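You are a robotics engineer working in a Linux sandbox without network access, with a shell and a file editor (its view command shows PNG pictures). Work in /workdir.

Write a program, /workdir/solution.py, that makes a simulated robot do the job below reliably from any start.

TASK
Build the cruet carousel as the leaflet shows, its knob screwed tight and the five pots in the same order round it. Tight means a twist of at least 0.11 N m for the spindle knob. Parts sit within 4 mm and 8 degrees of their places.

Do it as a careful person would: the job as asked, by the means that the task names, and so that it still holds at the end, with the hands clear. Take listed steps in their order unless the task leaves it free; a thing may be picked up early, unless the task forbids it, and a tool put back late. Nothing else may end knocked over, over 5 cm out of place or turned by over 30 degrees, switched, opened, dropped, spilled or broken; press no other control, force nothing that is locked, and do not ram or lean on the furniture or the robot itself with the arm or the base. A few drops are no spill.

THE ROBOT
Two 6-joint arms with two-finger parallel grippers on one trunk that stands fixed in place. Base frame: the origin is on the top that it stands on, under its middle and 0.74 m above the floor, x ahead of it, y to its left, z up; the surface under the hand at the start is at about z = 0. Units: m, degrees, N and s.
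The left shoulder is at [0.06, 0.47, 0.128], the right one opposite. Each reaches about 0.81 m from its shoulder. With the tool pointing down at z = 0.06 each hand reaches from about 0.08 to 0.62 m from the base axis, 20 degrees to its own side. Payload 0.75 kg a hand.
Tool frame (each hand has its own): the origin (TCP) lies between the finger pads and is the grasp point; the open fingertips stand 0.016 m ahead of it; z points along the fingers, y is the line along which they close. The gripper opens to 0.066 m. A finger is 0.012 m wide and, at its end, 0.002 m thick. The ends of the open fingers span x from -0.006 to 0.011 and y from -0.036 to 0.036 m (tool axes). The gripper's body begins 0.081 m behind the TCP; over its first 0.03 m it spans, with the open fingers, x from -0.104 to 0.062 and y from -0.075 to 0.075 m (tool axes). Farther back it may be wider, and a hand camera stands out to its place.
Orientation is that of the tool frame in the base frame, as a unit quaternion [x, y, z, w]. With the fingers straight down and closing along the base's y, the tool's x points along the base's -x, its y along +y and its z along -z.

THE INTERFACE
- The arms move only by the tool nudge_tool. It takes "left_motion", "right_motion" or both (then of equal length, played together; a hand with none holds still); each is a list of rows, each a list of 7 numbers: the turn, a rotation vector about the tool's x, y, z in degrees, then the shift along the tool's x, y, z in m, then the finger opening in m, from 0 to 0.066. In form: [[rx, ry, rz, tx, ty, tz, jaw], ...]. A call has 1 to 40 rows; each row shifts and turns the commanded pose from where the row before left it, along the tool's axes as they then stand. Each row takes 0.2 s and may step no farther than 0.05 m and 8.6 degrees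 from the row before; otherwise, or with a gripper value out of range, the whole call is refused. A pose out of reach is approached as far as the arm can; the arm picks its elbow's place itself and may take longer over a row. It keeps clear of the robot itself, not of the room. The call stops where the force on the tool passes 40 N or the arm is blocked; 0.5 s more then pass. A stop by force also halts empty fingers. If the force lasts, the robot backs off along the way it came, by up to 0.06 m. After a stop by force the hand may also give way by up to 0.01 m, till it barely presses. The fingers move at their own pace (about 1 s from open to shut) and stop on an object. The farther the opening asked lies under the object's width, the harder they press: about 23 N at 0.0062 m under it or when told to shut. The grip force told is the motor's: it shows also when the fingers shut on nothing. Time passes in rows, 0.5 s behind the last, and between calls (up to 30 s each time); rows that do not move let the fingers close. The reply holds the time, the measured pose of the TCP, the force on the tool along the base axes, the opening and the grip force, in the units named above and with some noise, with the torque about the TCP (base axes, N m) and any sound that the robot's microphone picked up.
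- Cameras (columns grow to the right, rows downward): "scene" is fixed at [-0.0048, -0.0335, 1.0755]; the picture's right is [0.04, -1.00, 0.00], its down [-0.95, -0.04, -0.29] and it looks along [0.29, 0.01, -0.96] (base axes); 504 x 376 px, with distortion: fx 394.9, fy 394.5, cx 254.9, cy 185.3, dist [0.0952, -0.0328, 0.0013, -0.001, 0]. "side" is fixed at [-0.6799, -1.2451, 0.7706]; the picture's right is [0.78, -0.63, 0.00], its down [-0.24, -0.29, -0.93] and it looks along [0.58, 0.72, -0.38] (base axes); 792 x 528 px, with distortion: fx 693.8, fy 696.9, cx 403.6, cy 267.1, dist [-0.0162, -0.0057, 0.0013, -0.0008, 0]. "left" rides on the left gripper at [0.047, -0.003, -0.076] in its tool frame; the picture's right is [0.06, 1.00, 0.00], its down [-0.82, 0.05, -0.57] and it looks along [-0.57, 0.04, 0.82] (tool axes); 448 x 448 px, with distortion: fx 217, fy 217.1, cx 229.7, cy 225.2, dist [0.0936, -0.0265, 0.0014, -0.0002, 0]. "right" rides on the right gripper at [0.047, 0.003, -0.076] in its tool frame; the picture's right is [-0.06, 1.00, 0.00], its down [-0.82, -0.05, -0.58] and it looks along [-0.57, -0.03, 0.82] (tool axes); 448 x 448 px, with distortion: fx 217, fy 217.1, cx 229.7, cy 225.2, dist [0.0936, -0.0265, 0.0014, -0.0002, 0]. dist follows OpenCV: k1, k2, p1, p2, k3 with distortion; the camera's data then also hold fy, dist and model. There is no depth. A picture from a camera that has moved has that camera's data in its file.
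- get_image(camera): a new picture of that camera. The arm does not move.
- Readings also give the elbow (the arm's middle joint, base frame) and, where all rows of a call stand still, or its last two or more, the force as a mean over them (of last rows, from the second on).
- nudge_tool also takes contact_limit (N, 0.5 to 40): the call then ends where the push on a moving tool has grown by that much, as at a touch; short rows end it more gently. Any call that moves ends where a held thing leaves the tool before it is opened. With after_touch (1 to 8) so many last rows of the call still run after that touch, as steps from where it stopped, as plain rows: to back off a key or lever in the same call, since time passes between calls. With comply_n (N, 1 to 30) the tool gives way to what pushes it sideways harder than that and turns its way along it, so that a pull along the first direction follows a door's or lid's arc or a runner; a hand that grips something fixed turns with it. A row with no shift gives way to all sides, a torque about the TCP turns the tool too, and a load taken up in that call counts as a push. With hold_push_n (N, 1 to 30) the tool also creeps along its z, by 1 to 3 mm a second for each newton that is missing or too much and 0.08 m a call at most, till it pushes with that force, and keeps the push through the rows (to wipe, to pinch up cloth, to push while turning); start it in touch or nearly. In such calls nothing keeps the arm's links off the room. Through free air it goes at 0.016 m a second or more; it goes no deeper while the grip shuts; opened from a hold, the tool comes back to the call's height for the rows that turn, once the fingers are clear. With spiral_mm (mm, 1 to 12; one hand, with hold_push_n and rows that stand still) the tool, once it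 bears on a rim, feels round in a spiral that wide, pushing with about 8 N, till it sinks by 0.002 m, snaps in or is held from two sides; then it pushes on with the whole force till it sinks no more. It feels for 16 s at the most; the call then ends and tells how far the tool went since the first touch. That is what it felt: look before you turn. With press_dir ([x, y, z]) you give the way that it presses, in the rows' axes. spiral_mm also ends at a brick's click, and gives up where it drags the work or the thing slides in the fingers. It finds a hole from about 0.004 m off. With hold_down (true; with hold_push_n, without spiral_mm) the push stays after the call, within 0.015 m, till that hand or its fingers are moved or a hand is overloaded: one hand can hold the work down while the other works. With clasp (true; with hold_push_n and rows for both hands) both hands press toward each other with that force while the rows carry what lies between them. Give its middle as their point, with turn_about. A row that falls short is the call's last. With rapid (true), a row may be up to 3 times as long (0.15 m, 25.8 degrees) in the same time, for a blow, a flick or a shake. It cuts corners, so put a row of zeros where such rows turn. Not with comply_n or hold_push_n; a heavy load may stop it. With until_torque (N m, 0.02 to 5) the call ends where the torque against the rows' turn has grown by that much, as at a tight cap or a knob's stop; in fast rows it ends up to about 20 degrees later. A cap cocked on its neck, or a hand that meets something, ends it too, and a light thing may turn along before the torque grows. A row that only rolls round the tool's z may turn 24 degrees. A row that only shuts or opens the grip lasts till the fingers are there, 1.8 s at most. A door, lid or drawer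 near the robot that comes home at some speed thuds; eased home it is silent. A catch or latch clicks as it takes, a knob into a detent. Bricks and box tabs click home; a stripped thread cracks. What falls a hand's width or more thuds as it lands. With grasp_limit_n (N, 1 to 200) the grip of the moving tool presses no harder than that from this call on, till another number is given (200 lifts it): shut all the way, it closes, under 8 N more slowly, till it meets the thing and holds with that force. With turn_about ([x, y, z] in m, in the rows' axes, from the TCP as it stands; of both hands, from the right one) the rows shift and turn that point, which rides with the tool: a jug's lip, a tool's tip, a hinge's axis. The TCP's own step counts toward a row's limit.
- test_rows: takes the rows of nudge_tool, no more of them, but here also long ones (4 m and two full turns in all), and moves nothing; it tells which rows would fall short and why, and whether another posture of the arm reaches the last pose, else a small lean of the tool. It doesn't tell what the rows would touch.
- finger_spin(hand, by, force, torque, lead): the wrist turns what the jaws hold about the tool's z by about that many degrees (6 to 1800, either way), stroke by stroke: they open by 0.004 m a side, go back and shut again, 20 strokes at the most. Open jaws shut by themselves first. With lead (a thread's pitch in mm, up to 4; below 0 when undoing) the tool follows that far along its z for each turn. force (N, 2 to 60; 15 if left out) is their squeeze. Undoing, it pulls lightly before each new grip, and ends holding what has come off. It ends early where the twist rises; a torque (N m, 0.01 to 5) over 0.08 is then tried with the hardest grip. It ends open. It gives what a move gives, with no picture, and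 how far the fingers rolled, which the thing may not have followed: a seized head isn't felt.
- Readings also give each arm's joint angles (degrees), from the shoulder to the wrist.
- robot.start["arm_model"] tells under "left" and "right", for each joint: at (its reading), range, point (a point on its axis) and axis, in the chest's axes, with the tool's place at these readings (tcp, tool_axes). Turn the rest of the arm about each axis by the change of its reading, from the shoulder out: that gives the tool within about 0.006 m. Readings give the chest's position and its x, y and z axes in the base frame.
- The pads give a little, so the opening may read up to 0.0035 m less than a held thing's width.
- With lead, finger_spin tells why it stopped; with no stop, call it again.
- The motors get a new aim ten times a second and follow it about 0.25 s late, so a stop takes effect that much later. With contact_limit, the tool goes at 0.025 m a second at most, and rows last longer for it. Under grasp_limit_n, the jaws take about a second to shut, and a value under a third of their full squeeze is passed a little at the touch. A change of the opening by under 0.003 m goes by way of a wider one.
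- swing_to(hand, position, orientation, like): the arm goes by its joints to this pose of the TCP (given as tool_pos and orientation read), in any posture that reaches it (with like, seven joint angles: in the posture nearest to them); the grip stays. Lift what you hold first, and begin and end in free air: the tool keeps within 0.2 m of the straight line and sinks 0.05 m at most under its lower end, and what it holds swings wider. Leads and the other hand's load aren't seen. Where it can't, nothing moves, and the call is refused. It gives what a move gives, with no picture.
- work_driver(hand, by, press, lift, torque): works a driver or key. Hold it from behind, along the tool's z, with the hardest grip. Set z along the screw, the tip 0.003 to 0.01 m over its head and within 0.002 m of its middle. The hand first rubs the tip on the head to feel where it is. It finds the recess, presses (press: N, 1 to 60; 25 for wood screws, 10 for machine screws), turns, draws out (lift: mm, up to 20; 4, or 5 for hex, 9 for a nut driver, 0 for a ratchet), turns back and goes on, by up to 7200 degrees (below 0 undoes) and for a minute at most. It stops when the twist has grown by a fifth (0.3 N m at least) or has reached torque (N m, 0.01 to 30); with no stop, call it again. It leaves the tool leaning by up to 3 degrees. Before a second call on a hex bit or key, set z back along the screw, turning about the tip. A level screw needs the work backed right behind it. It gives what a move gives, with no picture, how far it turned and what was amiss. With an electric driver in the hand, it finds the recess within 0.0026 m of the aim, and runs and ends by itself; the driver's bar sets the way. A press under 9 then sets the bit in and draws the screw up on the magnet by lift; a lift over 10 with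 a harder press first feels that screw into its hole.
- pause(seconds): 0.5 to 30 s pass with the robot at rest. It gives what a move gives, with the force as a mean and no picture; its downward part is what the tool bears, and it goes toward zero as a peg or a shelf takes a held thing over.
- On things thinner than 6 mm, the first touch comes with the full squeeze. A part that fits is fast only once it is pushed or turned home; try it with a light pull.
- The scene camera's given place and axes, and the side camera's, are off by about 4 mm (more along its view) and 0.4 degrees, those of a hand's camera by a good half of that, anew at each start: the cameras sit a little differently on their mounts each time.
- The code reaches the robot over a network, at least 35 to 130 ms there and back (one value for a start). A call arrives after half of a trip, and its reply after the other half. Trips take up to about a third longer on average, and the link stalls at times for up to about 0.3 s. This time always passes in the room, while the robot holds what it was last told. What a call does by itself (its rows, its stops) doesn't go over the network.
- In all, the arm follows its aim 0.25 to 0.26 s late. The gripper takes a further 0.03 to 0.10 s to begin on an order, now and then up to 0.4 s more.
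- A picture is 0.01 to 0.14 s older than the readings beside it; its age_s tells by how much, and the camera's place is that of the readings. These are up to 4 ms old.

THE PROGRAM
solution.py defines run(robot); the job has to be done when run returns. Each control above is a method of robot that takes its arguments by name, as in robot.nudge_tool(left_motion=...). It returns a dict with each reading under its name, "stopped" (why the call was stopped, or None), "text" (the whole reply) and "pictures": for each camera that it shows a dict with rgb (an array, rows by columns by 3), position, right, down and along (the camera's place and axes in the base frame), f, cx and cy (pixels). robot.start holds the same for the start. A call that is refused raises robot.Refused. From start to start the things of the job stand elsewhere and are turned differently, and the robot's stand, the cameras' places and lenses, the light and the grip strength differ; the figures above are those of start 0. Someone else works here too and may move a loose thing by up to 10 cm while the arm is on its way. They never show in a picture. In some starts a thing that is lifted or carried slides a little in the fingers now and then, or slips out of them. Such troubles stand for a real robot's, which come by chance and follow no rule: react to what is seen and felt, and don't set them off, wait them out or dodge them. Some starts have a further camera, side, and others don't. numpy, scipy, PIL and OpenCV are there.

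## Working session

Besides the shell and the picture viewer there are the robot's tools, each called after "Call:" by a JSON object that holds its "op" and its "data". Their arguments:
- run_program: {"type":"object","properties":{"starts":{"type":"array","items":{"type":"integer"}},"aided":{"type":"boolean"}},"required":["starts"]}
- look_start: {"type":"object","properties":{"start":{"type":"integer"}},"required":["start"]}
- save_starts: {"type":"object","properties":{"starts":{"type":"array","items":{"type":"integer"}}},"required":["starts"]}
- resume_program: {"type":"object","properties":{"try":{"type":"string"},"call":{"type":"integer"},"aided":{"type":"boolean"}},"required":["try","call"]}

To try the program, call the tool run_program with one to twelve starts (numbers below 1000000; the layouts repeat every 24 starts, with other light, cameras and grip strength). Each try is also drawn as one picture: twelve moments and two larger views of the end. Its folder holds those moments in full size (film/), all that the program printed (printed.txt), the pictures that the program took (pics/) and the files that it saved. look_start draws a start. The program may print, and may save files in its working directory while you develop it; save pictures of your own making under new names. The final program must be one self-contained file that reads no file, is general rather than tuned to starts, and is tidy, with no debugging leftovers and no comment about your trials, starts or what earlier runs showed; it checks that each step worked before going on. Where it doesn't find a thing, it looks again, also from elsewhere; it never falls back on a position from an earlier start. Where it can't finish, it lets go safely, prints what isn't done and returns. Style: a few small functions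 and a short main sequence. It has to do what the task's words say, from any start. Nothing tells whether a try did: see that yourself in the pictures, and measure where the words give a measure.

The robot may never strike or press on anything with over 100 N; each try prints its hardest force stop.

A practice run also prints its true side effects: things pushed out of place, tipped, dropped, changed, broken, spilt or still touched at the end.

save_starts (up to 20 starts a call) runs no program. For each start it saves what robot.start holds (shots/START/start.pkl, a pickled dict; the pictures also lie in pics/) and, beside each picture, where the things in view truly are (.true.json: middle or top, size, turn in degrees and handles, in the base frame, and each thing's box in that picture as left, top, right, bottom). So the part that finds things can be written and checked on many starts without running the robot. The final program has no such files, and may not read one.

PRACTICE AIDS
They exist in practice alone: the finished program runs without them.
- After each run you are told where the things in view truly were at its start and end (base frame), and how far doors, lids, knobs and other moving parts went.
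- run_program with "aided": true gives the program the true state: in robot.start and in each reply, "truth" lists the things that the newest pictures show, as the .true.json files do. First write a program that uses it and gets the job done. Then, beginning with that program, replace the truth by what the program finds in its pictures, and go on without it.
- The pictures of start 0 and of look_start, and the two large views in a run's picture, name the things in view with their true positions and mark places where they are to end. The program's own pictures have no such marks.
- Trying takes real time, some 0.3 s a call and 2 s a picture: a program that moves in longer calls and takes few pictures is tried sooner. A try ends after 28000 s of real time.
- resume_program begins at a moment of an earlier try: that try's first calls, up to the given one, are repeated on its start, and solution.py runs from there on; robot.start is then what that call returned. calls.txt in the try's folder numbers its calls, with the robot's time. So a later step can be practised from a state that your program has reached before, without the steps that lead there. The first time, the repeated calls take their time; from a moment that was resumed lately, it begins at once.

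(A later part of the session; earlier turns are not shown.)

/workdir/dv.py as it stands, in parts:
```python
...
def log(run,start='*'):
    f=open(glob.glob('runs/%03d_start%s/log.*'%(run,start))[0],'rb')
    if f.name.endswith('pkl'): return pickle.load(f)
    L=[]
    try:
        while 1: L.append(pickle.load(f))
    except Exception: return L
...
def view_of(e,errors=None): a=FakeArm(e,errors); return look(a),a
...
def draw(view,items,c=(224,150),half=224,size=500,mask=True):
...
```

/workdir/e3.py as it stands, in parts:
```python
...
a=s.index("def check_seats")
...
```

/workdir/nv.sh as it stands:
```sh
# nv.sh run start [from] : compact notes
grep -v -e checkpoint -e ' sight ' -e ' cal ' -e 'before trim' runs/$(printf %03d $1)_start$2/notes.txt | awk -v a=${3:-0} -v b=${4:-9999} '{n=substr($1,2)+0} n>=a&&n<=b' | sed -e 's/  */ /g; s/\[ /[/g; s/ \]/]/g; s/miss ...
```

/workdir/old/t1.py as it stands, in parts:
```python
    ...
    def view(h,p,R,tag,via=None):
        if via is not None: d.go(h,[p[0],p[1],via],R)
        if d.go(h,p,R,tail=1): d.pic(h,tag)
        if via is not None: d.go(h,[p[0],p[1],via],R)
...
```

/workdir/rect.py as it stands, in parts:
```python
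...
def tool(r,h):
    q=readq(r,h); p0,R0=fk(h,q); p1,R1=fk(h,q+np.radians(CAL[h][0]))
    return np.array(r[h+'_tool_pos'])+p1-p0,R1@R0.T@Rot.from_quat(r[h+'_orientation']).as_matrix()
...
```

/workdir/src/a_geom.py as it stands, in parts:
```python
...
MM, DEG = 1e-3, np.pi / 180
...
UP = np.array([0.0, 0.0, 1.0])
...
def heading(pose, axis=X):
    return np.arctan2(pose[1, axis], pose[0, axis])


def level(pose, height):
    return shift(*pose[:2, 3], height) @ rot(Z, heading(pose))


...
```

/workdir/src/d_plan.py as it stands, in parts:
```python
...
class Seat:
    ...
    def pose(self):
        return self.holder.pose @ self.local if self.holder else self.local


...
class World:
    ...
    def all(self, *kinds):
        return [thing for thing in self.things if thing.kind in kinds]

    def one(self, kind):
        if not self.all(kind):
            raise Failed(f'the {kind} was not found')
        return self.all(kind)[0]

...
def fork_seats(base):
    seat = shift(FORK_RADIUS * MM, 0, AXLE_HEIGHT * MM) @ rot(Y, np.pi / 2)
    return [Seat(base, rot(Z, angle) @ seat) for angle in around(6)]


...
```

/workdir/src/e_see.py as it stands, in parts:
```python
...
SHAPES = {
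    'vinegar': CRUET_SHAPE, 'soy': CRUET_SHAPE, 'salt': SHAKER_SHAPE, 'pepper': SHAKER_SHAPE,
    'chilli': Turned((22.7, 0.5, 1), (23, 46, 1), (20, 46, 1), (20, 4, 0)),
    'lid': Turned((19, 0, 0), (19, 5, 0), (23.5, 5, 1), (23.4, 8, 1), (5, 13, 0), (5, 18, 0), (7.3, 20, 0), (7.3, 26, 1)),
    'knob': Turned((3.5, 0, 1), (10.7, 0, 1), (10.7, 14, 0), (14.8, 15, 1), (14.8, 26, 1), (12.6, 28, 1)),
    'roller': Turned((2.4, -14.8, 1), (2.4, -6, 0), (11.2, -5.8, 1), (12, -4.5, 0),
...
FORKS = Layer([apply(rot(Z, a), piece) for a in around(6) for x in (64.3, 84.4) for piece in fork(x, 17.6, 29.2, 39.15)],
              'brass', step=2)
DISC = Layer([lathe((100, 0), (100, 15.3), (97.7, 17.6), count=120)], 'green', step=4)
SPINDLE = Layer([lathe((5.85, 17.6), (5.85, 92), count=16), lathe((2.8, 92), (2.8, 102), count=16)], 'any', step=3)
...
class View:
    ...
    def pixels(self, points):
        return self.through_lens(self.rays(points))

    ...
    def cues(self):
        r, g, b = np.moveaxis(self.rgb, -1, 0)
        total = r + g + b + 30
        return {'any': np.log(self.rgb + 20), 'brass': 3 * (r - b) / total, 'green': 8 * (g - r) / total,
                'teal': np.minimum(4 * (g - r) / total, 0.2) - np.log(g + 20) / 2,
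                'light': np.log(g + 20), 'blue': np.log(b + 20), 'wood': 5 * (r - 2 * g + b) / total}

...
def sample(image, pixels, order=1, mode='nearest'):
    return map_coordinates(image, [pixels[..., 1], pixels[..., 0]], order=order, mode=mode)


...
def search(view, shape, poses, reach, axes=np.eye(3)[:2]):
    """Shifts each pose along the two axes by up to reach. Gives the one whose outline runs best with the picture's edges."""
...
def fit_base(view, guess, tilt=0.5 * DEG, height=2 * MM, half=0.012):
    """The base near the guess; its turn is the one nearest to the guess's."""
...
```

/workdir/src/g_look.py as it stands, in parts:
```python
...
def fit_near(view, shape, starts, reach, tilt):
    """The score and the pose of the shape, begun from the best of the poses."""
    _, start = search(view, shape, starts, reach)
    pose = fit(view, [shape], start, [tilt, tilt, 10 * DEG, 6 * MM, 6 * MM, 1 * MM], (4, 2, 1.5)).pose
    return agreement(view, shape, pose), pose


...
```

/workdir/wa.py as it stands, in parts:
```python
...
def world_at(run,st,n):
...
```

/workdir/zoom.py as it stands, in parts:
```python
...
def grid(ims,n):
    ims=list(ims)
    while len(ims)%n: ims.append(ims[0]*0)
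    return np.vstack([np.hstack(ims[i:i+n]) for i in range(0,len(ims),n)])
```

```bash
cd /workdir; cat > t72.py <<'EOF'
from wa import *
import wa
ims=[]; half=int(sys.argv[1])
for spec in sys.argv[2:]:
  run,st,ns=spec.split(':'); L=log(int(run),st); wa.log=lambda *a:L
  for n in map(int,ns.split(',')):
    w=world_at(int(run),st,n+1); e=[e for e in L if e['n']==n][0]; view,a=view_of(e)
    arm=[x for x in w.arms if x.side==a.side][0]; it=[([DISC,FORKS,SPINDLE],w.one('base').pose,(255,255,0))]
    if arm.held: it.append(([SHAPES[arm.held.kind]],a.tool@arm.in_hand,(255,0,255)))
    it+=[([SHAPES['roller']],t.pose,(0,0,255)) for t in w.all('roller') if t is not arm.held]
    ims.append(draw(view,it,(224,150),half,740,mask=False))
cv2.imwrite('v/c.png',grid(ims,min(2,len(ims))))
EOF
python t72.py 130 33:184:198,206,236,269; grep ' cal ' runs/033_start184/notes.txt | sed -n '4p;8p'; grep ' cal ' runs/033_start178/notes.txt | sed -n '4p;8p'
```

```text
#16 cal 0.496 1.702 [-1.17 -0.27 -0.41  4.25  1.07 -0.72  0.24 -0.03  0.07  0.   -0.03] [ 38.91  63.94 -72.46][11749.99  -387.48   412.02]
#26 cal 0.7975 1.927 [-0.15  0.13  0.08  3.48 -1.94 -0.55  0.16  0.02  0.13  0.06 -0.02] [220.8   34.86  -2.59][-5110.4  -3314.09   -27.82]
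#17 cal 0.8292 0.9671 [-0.86 -0.1  -0.14  2.42  1.44  0.71  0.01  0.01 -0.11  0.03  0.04] [ -48.43 -105.45  -14.76][8574.53 6327.61  139.82]
#27 cal 1.182 1.203 [ 0.38  0.09 -0.06  1.28  0.39  0.67  0.2  -0.05  0.17 -0.36 -0.02] [-19.86  95.06  24.2 ][-439.35 3745.26 -222.51]
```

View /workdir/v/c.png

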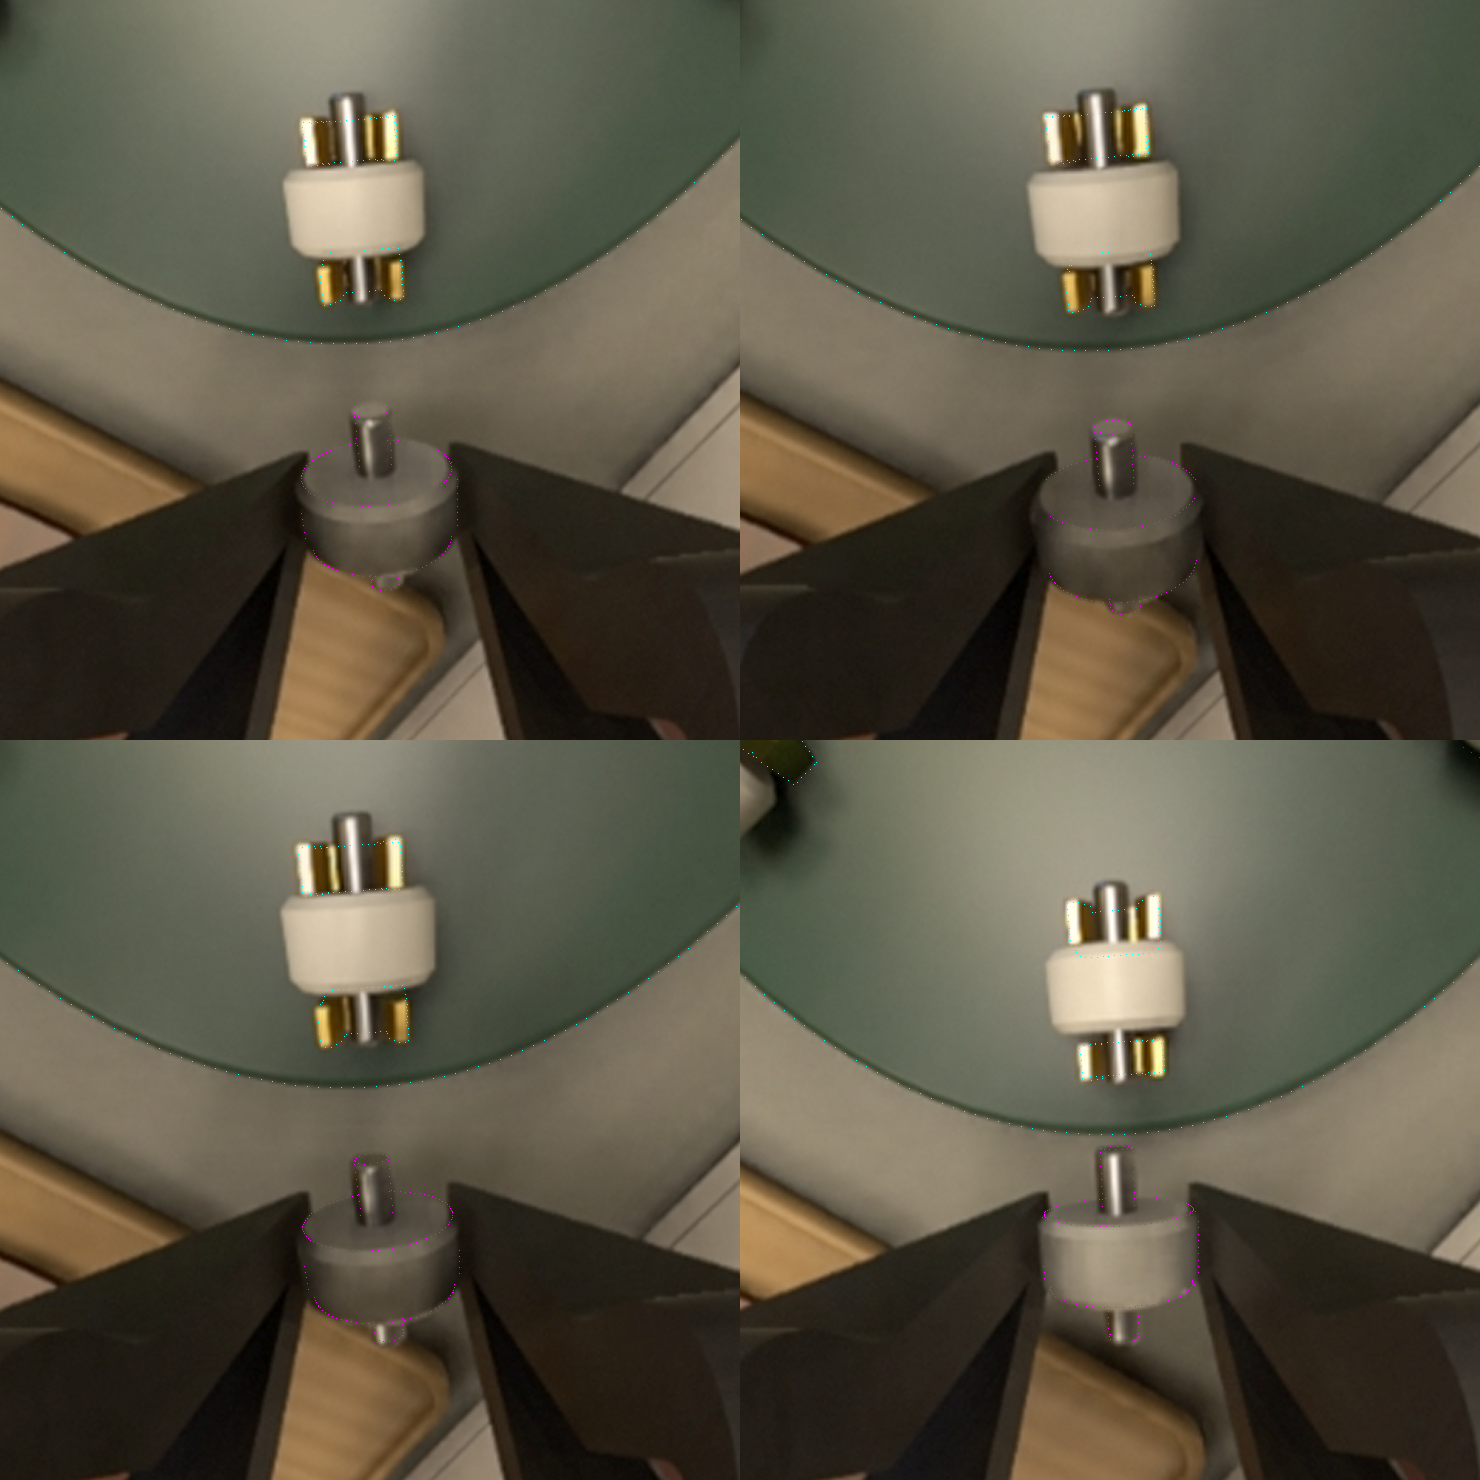

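```bash
cd /workdir; sh nv.sh 33 184 60 128 | cut -c1-100; grep -n get_image runs/033_start184/calls.txt | awk -F: '$1>100 && $1<130' | cut -c1-60; python - <<'EOF'
from wa import *
L=log(33,'184'); last=None
for e in L[:200]:
    if e.get('things'):
        cur=[np.round(p[:2,3]*100).astype(int).tolist() for k,p,f in e['things'] if k=='roller' and f]+[round(heading(p)/DEG/3)*3 for k,p,f in e['things'] if k=='base']
        if cur!=last: print(e['n'],cur); last=cur
EOF
```

```text
#61 choice roller right 3.504 0.024 0.08208 True
#63 pick change [0.03 -0.05 -3.71][-0.44 -0.69 0.15]
#65 pick error [-0.35 -0.11 -0.17][-1.21 -0.44 -0.8]
#66 width 0.0232
#68 held roller 0.3763 [-0. 0.65 0.35][-2.54 -0.13 3.91]
#68 refit base 0.928 361 [-0.21 -0.18 -1.1][0.13 -0.04 0.08]
#72 hover error [-0.12 -0.17 -0.29][0.18 -0.2 -0.85]
#73 put error [0.16 -0.13 -0.5][1.09 -1.01 1.91]
#77 refit base 0.7564 353 [-0.48 0.02 0.01][-0.29 -0.03 -0.3]
#77 seated roller 0.4956 [-2.71 -1.99 0.87][-0.57 0.33 -0.] 3.474
#80 choice roller left 5.408 0.024 0.05011 True
#82 TROUBLE the roller is not where it was
#84 choice roller left 5.501 0.024 0.09598 True
#86 pick change [-0.02 0.08 -0.68][-0.07 0.1 0.42]
#88 pick error [0.22 0.11 -0.36][-0.54 0.04 -0.57]
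#89 width 0.0226
#91 held roller 0.5292 [0.02 -5.37 -0.19][-1.67 0.36 1.07]
#91 refit base 0.8176 510 [0.06 0.16 0.22][-0.62 0.74 -0.42]
#94 hover error [0.4 0.08 -0.06][-0.26 -0.57 -7.83]
#95 put error [-0.1 -0.03 0.18][-0.1 -0.16 -0.07]
#99 refit base 0.7051 390 [0.23 0.35 0.05][0.2 0.04 0.16]
#99 seated roller 0.3708 [0.25 -2.65 -0.91][-0.05 0.28 -0.] 2.816
#101 choice roller left 5.76 0.024 0.09241 True
#103 pick change [-0.01 -0.06 1.01][-0.07 -0.04 0.04]
#105 pick error [0.08 0.08 0.25][-0.64 -0.29 -1.06]
#106 width 0.0226
#108 held roller 0.2788 [0. 0.94 -0.77][4.62 -0.49 -4.78]
#108 refit base 0.7952 537 [-0.09 0.03 -0.09][1.08 -1. 0.62]
#109 hover error [-0.11 -0.05 -0.16][0.02 0. 0.25]
#110 put error [-0.69 -0.32 -0.27][-0.03 -1.2 9.81]
#111 put again [-0.95 -0.25 0.13][-0.66 -1.98 6.5]
#113 held roller 0.3589 [-0.02 -7.12 0.46][-5.26 -0.15 -4.78]
#113 refit base 0.341 563 [-0.85 0.84 -0.06][4.5 -2.77 -5.7]
#113 TROUBLE the base is not where it was
#116 held roller 0.5787 [-0.07 0.2 0.63][-0.26 1.18 0.2]
#117 hover error [0.04 0.04 0.09][0.03 -0.66 -0.41]
#118 put error [-0.05 0.2 -0.13][-0.18 1.33 -1.51]
#124 refit base 0.784 625 [-0.03 0.05 0.][-0.46 -0.41 -0.09]
#126 choice roller left 8.785 0.024 20.02 True
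#128 pick change [-0.01 0. 1.55][-0.5 0.41 -0.31]
101:101 173.0 s get_image
103:103 174.9 s get_image
108:108 186.1 s get_image
113:113 193.3 s get_image
116:116 201.2 s get_image
122:122 210.1 s get_image
124:124 213.7 s get_image
126:126 217.4 s get_image
128:128 221.0 s get_image
7 []
9 [6]
76 [[41, -5], 6]
98 [[41, -5], [44, 2], 6]
125 [[44, 2], [39, 8], 66]
140 [[29, 0], [44, 2], [39, 8], 66]
155 [[33, -6], [29, 0], [44, 2], [39, 8], 66]
157 [[34, -6], [29, 0], [44, 2], [40, 8], 66]
166 [[33, -6], [29, 0], [44, 2], [39, 8], 66]
170 [[33, -6], [32, 7], [29, 0], [44, 2], [39, 8], 66]
199 [[34, -6], [32, 7], [29, 0], [44, 2], [39, 8], 66]
```

```bash
cd /workdir; python t72.py 200 33:184:108,113,124,99; python - <<'EOF'
from wa import *
L=log(33,'184'); w=world_at(33,'184',124); e=L[123]; view,a=view_of(e); b=w.one('base')
b.pose=level(fit_base(view,b.pose,DEG,3*MM,0.016).pose,0)
for s in fork_seats(b):
    print(s.pose[:2,3], search(view,SHAPES['roller'],s.pose[None],3*MM)[0], fit_near(view,SHAPES['roller'],s.pose[None],3*MM,3*DEG)[0], sample(view.cues['light'],view.pixels(s.pose[None,:3,3]+0.008*UP)))
EOF
```

```text
[0.44 0.02] 0.3780229863451364 0.326637306800627 [5.33]
[0.39 0.08] 0.4968953300436657 0.4001607984876628 [4.13]
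[0.32 0.07] 0.030737104945045345 0.0297689101672773 [4.28]
[0.29 0.  ] 0.5430398338185761 0.35292487596856464 [4.39]
[ 0.33 -0.06] 0.17784088769453224 0.1664080150810842 [4.03]
[ 0.41 -0.05] 0.3640204298948933 0.37675771649491163 [5.36]
```

View /workdir/v/c.png

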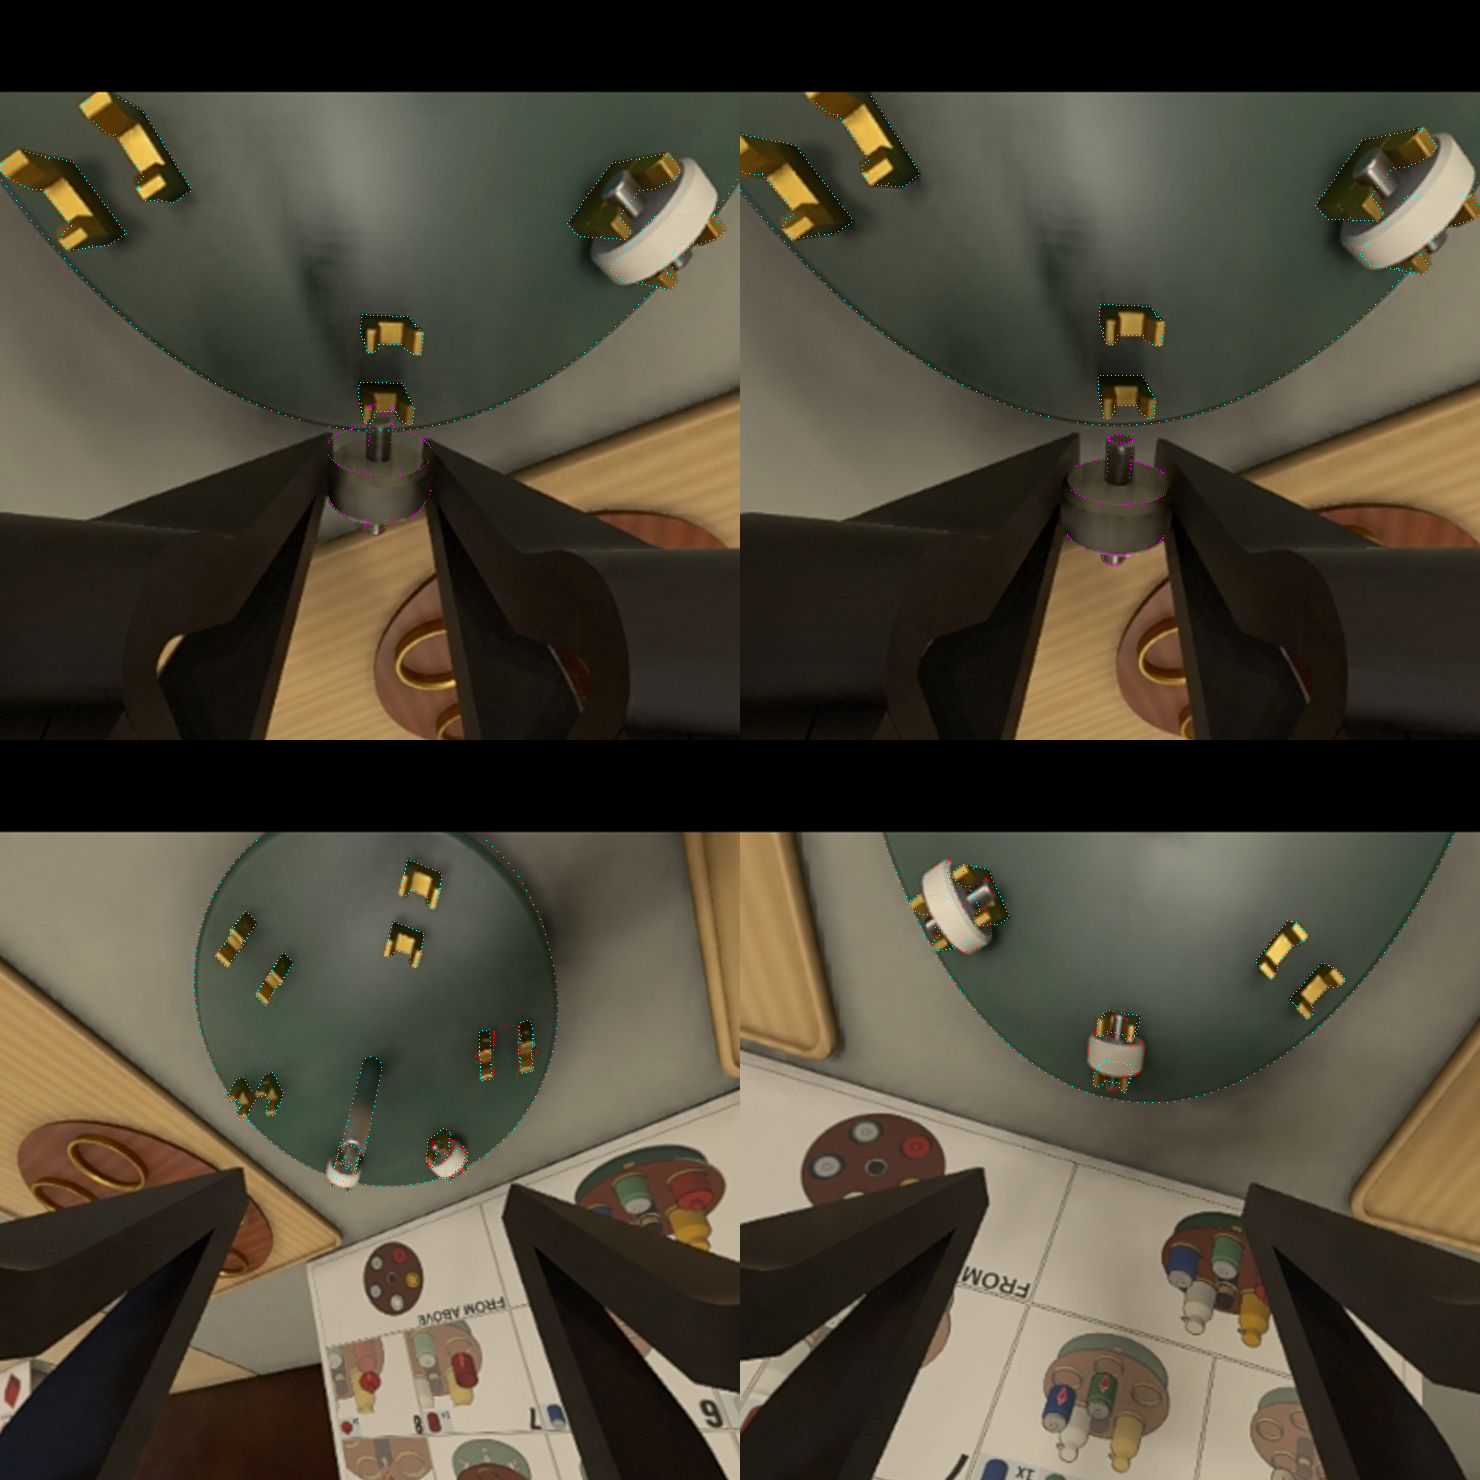

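```bash
cd /workdir; cat > t73.py <<'EOF'
import re,glob,numpy as np,pickle
np.set_printoptions(precision=2,suppress=True,linewidth=200)
num=lambda l:[float(x) for x in re.findall(r'-?\d+\.?\d*(?:e-?\d+)?',l)]
rows=[]
for f in sorted(glob.glob('runs/03[0-9]_start*/notes.txt')):
    cur=None
    for l in open(f):
        if ' choice ' in l: cur=dict(f=f[5:17],face=' 0.011 ' in l,side=l.split()[3],lean=float(l.split()[6])) if 'choice roller' in l and 'True' in l else None
        elif cur is None: continue
        elif 'held roller' in l and 'held' not in cur: cur['held']=num(l)
        elif 'pick error' in l: cur['pick']=num(l)
        elif 'hover error' in l and 'hover' not in cur: cur['hover']=num(l)
        elif 'put error' in l and 'put' not in cur and 'held' in cur: cur['put']=cur['end']=num(l); rows.append(cur)
        elif 'put again' in l and cur.get('put') is cur.get('end'): cur['end']=num(l)
pickle.dump(rows,open('rows.pkl','wb'))
rows=[r for r in rows if not r['face']]
H=np.array([r['held'] for r in rows]); P=np.array([r['put'][-1] for r in rows]); E=np.array([r['end'][-1] for r in rows])
print(len(rows),'put>3',(P>3).sum(),'end>3',(E>3).sum()); print('mean',H[:,1:].mean(0),'std',H[:,1:].std(0),'corr',np.corrcoef(H[:,5],H[:,7])[0,1])
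for lo,hi in ((-9,-3),(-3,-2),(-2,-1),(-1,0),(0,1),(1,2),(2,9)):
    m=(H[:,5]>=lo)&(H[:,5]<hi); print(lo,hi,m.sum(),(P[m]>3).sum(),(E[m]>3).sum(),'score %.2f'%H[m,1].mean())
for r in rows:
    if r['put'][-1]>3: print(r['f'],r['side'],round(r['lean']),np.array(r['held']),np.array(r['hover'][4:]),np.array(r['put'][4:]),r['end'][-1])
EOF
python t73.py
```

```text
276 put>3 32 end>3 17
mean [ 0.53  0.01 -0.7  -0.33 -0.63  0.06  0.9 ] std [0.07 0.21 2.87 1.05 1.23 0.55 1.64] corr -0.40889018696973883
-9 -3 12 2 0 score 0.50
-3 -2 22 5 2 score 0.48
-2 -1 67 6 2 score 0.53
-1 0 88 9 5 score 0.52
0 1 66 9 7 score 0.54
1 2 17 0 0 score 0.55
2 9 4 1 1 score 0.47
030_start125 left 0 [146.     0.49   0.03  -7.19  -0.42  -2.02   1.28   0.61] [ 0.52 -0.54  2.09] [-0.53 -0.11  3.54] -1.98
030_start126 left 10 [207.     0.52   0.01  -1.65   0.02  -0.82  -0.03   0.07] [ 0.73  0.62 -0.77] [ 0.84 -0.45  3.26] 0.09
030_start133 left 0 [175.     0.53  -0.01  -1.85   0.9   -0.61  -1.43   0.43] [-0.2  -0.98  0.71] [0.74 0.56 7.31] 6.78
030_start137 right 0 [125.     0.55  -0.     1.44   0.28  -3.11  -0.43   1.81] [ 0.43 -0.41 -0.32] [ 0.45 -0.3   3.62] -1.08
030_start140 left 0 [67.    0.59  0.01  0.56  0.36  0.07  0.77  0.5 ] [0.38 0.86 1.53] [-1.79 -0.3   6.18] 5.77
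030_start140 left 0 [154.     0.51  -0.02  -0.85   0.31  -0.31   0.03   0.5 ] [-0.25 -0.44  0.01] [ 0.3  -0.16  3.38] -0.41
030_start141 left 0 [161.     0.46   0.01  -3.29   0.08  -2.17  -0.44   3.17] [-0.1  -0.28 -0.01] [0.16 0.72 3.32] -1.59
031_start145 left 0 [148.     0.48  -0.02   4.15  -0.43  -1.83   0.8    2.49] [ 0.39  0.35 -1.83] [0.45 0.36 3.5 ] 2.31
031_start147 left 0 [149.     0.47   0.02   1.37  -0.75  -1.42   0.94   1.22] [-0.53  0.03  0.38] [-0.88  1.29  4.05] -2.16
031_start155 left 31 [178.     0.51   1.91  -1.97  -3.36   0.22   0.13   1.33] [ 0.23 -0.07  0.12] [ 1.21 -0.74  4.33] 0.17
031_start158 right 0 [106.     0.54  -0.     1.06  -0.73   0.72  -0.42   1.16] [-0.    0.55  1.88] [ 0.95  2.19 15.64] 15.32
031_start166 left 0 [126.     0.48  -0.02  -6.53   0.37  -3.1   -0.79   1.79] [ 0.64  0.05 -3.2 ] [-0.45 -0.38  3.63] -2.08
031_start166 left 0 [142.     0.51   0.     0.31  -0.4   -0.8    0.4    1.08] [ 0.91 -0.3  -1.31] [ 1.6  -1.81 16.18] 16.01
032_start171 right 0 [97.    0.63 -0.01  1.37  1.26 -0.79 -0.02  0.44] [-0.32  0.11  0.12] [0.33 0.18 3.87] -1.15
032_start173 right 0 [123.     0.36   0.05  -6.06  -1.1   -2.48  -0.8    1.04] [-0.36 -0.42  1.02] [-0.24  1.    3.06] -2.61
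032_start175 left 0 [75.    0.48  0.07 -4.95 -1.44 -0.82  0.74  1.77] [ 0.34 -0.14 -0.97] [-0.12  0.27  3.02] -2.07
032_start175 left 0 [137.     0.52   0.01   0.37  -1.06  -1.56  -0.06   1.08] [ 0.28 -0.72  0.62] [ 3.21 -0.27 13.04] 11.59
032_start190 left 0 [151.     0.48   0.     1.33   0.38  -2.54  -0.3    2.15] [ 0.69 -0.06  6.83] [-0.47 -0.46 20.1 ] 20.0
033_start176 left 0 [144.     0.58  -0.     0.66   0.19  -1.12  -0.24   2.02] [ 0.37  0.83 -1.03] [-0.34 -1.22  6.2 ] -0.83
033_start178 left 0 [137.     0.59  -0.     0.05  -1.44   0.29   0.56   1.81] [2.66 0.57 0.26] [-1.31 -1.36  7.84] 7.53
033_start178 left 24 [390.     0.38   0.22  -7.85  -0.59  -0.72  -0.31  -4.48] [-6.04 -2.08  1.21] [-4.75 -1.93 10.34] 7.74
033_start180 left 24 [56.    0.61 -0.34 -3.2  -0.86  0.69  0.73  0.41] [ 0.96  0.21 -0.98] [-0.53 -0.72  5.19] -0.39
033_start180 left 0 [107.     0.39  -0.05  -5.67   0.91  -1.35   0.83   1.23] [-0.96 -0.1  -0.38] [-0.19  1.1   4.25] -1.26
033_start184 left 0 [108.     0.28   0.     0.94  -0.77   4.62  -0.49  -4.78] [0.02 0.   0.25] [-0.03 -1.2   9.81] 6.5
033_start184 right 0 [198.     0.5    0.     0.21  -0.47   0.03  -0.02   2.62] [ 0.11  0.7  -0.16] [ 0.9   1.44 16.15] 15.96
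033_start184 right 0 [236.     0.48   0.    -3.63  -1.63  -1.36   0.23   3.65] [-0.36  0.54  0.52] [-0.09  2.3  16.33] 16.26
033_start184 right 10 [269.     0.44  -0.17  -4.1    1.06   0.04  -0.21   1.8 ] [ 0.81 -0.44  0.12] [ 3.03  3.6  19.57] 19.6
033_start184 right 0 [307.     0.42  -0.     1.79   0.97  -2.72   0.04   4.96] [-0.99 -0.14  0.45] [-0.06  0.42 13.28] 13.17
033_start184 right 10 [342.     0.48  -0.03  -1.46   0.23  -0.65  -0.15  -0.61] [ 6.55 -5.95  0.06] [ 9.17 -3.51 20.75] 20.67
033_start184 right 44 [385.     0.45  -0.02  -3.25   0.17   0.8    0.03   2.49] [-0.4  -0.1   0.49] [ 4.26  5.32 18.66] 18.64
033_start184 right 0 [420.     0.53   0.01   0.8    0.95   0.18   0.04   2.45] [-0.27 -0.68 -0.25] [ 1.05  1.14 15.3 ] 15.1
033_start186 left 0 [138.     0.39   0.     2.12   0.85  -0.71   0.51   2.86] [ 0.33  0.14 -1.27] [-0.01 -1.06  7.92] 6.71
```

```bash
cd /workdir; grep -e 'before trim' -e 'hover error' runs/033_start178/notes.txt | cut -c1-80; sh nv.sh 33 178 60 134 | cut -c1-100; sed -i 's/half,740/half,SZ/; s/min(2,len(ims))/min(1500\/\/SZ,len(ims))/; s/^ims=\[\]; /import os; SZ=int(os.environ.get("SZ",740)); ims=[]; /' t72.py; SZ=500 python t72.py 110 33:178:137,145,154,164,267,272,274,283,285
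```

```text
#117 before trim [0.18 0.26 0.17][-2.42  1.72  0.24]
#119 hover error [ 0.2   0.26 -0.2 ][-0.71 -0.14 -0.54]
#138 before trim [ 0.13 -0.78  1.05][ 4.32  3.03 -0.01]
#141 hover error [-0.48 -0.9   0.55][2.66 0.57 0.26]
#146 before trim [-0.02 -0.29  1.16][ 3.2   1.99 -0.69]
#149 hover error [-0.56 -0.48  0.72][ 1.51 -0.09 -1.02]
#173 before trim [ 0.34 -0.49  0.33][ 1.16 -0.93 -2.92]
#176 hover error [ 0.26 -0.51  0.35][ 0.14  0.18 -2.52]
#190 before trim [-0.29  0.15  0.4 ][-1.8  0.2 -2.1]
#193 hover error [-0.22  0.23 -0.02][-0.28  0.43 -1.81]
#210 before trim [-0.16 -0.67  0.82][2.46 2.22 1.89]
#212 hover error [-0.23 -0.61  0.47][0.08 0.7  2.29]
#228 before trim [ 0.3  -0.65  0.12][ 0.5  -1.05 -5.74]
#229 hover error [ 0.41 -0.64  0.12][ 0.5  -0.55 -5.71]
#243 before trim [ 0.19 -0.04  0.22][-1.33  0.89  0.99]
#244 hover error [ 0.11 -0.04  0.24][-0.08 -0.7   0.29]
#261 before trim [-0.22 -0.21  0.97][ 1.93 -0.62  0.  ]
#262 hover error [ 0.11 -0.21  0.68][ 0.55 -0.62  0.53]
#391 before trim [ 0.23 -0.14 -0.66][-8.84 -2.36 -0.13]
#394 hover error [ 0.19 -0.84 -0.69][-6.04 -2.08  1.21]
#399 before trim [ 0.4  -0.45 -0.02][-9.4  -2.21 -2.91]
#402 hover error [ 0.34 -1.35 -0.59][-4.62 -0.83 -0.56]
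#407 before trim [ 0.25 -0.02 -0.24][-7.16 -1.03 -2.42]
#410 hover error [ 0.75 -0.73 -0.32][-3.98 -0.16 -4.77]
#60 sweep left [0.66 0.47 0.] 184 
#62 sweep left [0.67 0.26 0.] 181 
#65 sweep right [0.54 -0.4 0.] 168 
#67 sweep right [0.59 -0.45 0.] 146 
#69 sweep right [0.16 -0.37 0.] 99 
#71 sweep right [-0. -0.22 0.] 85 
#73 sweep right [0.33 -0.12 0.] 75 
#75 sweep right [0.5 -0.34 0.] 58 
#77 sweep right [0.4 -0.41 0.] 56 
#79 sweep right [0.26 -0.39 0.] 54 
#81 sweep right [0.04 -0.33 0.] 47 
#83 sweep right [0.19 -0.13 0.] 42 
#85 sweep right [0.46 -0.03 0.] 36 
#87 sweep right [0.43 -0.17 0.] 34 
#89 sweep right [0.64 -0.33 0.] 31 
#92 sweep left [0.66 0.16 0.] 25 
#94 sweep left [0.65 0.37 0.] 22 
#96 sweep left [0.62 0.57 0.] 21 
#98 sweep left [0.45 0.32 0.] 19 
#100 sweep left [-0.03 0.27 0.] 10 
#102 sweep left [-0.01 0.16 0.] 6 
#104 sweep left [0.2 0.14 0.] 1 
#106 sweep left [0. 0.34 0.] 0 
#109 choice roller right 3.036 0.024 0.004842 True
#111 pick change [-0.01 0. -0.12][0.08 -0.01 -0.]
#113 pick error [0.05 0.19 0.05][-3.68 0.41 -0.37]
#114 width 0.0227
#116 held roller 0.6432 [0. 0.64 0.36][-1.23 -0.36 0.81]
#116 refit base 0.7639 288 [1.09 -1.01 -0.27][-0.64 -0.57 0.46]
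#119 hover error [0.2 0.26 -0.2][-0.71 -0.14 -0.54]
#120 put error [0.16 0.08 0.][0.14 0.61 -0.49]
#124 refit base 0.7531 324 [-0.29 0.02 0.21][0.32 0.41 0.46]
#124 seated roller 0.4739 [-1.68 -2.94 0.09][-0.36 0.49 -0.06] 3.385
#127 choice roller left 5.168 0.024 0.008037 True
#129 pick change [0.02 0.02 0.73][-0.03 -0.18 0.02]
#134 pick error [-0.07 -0.32 0.67][3.16 3.04 -2.21]
```

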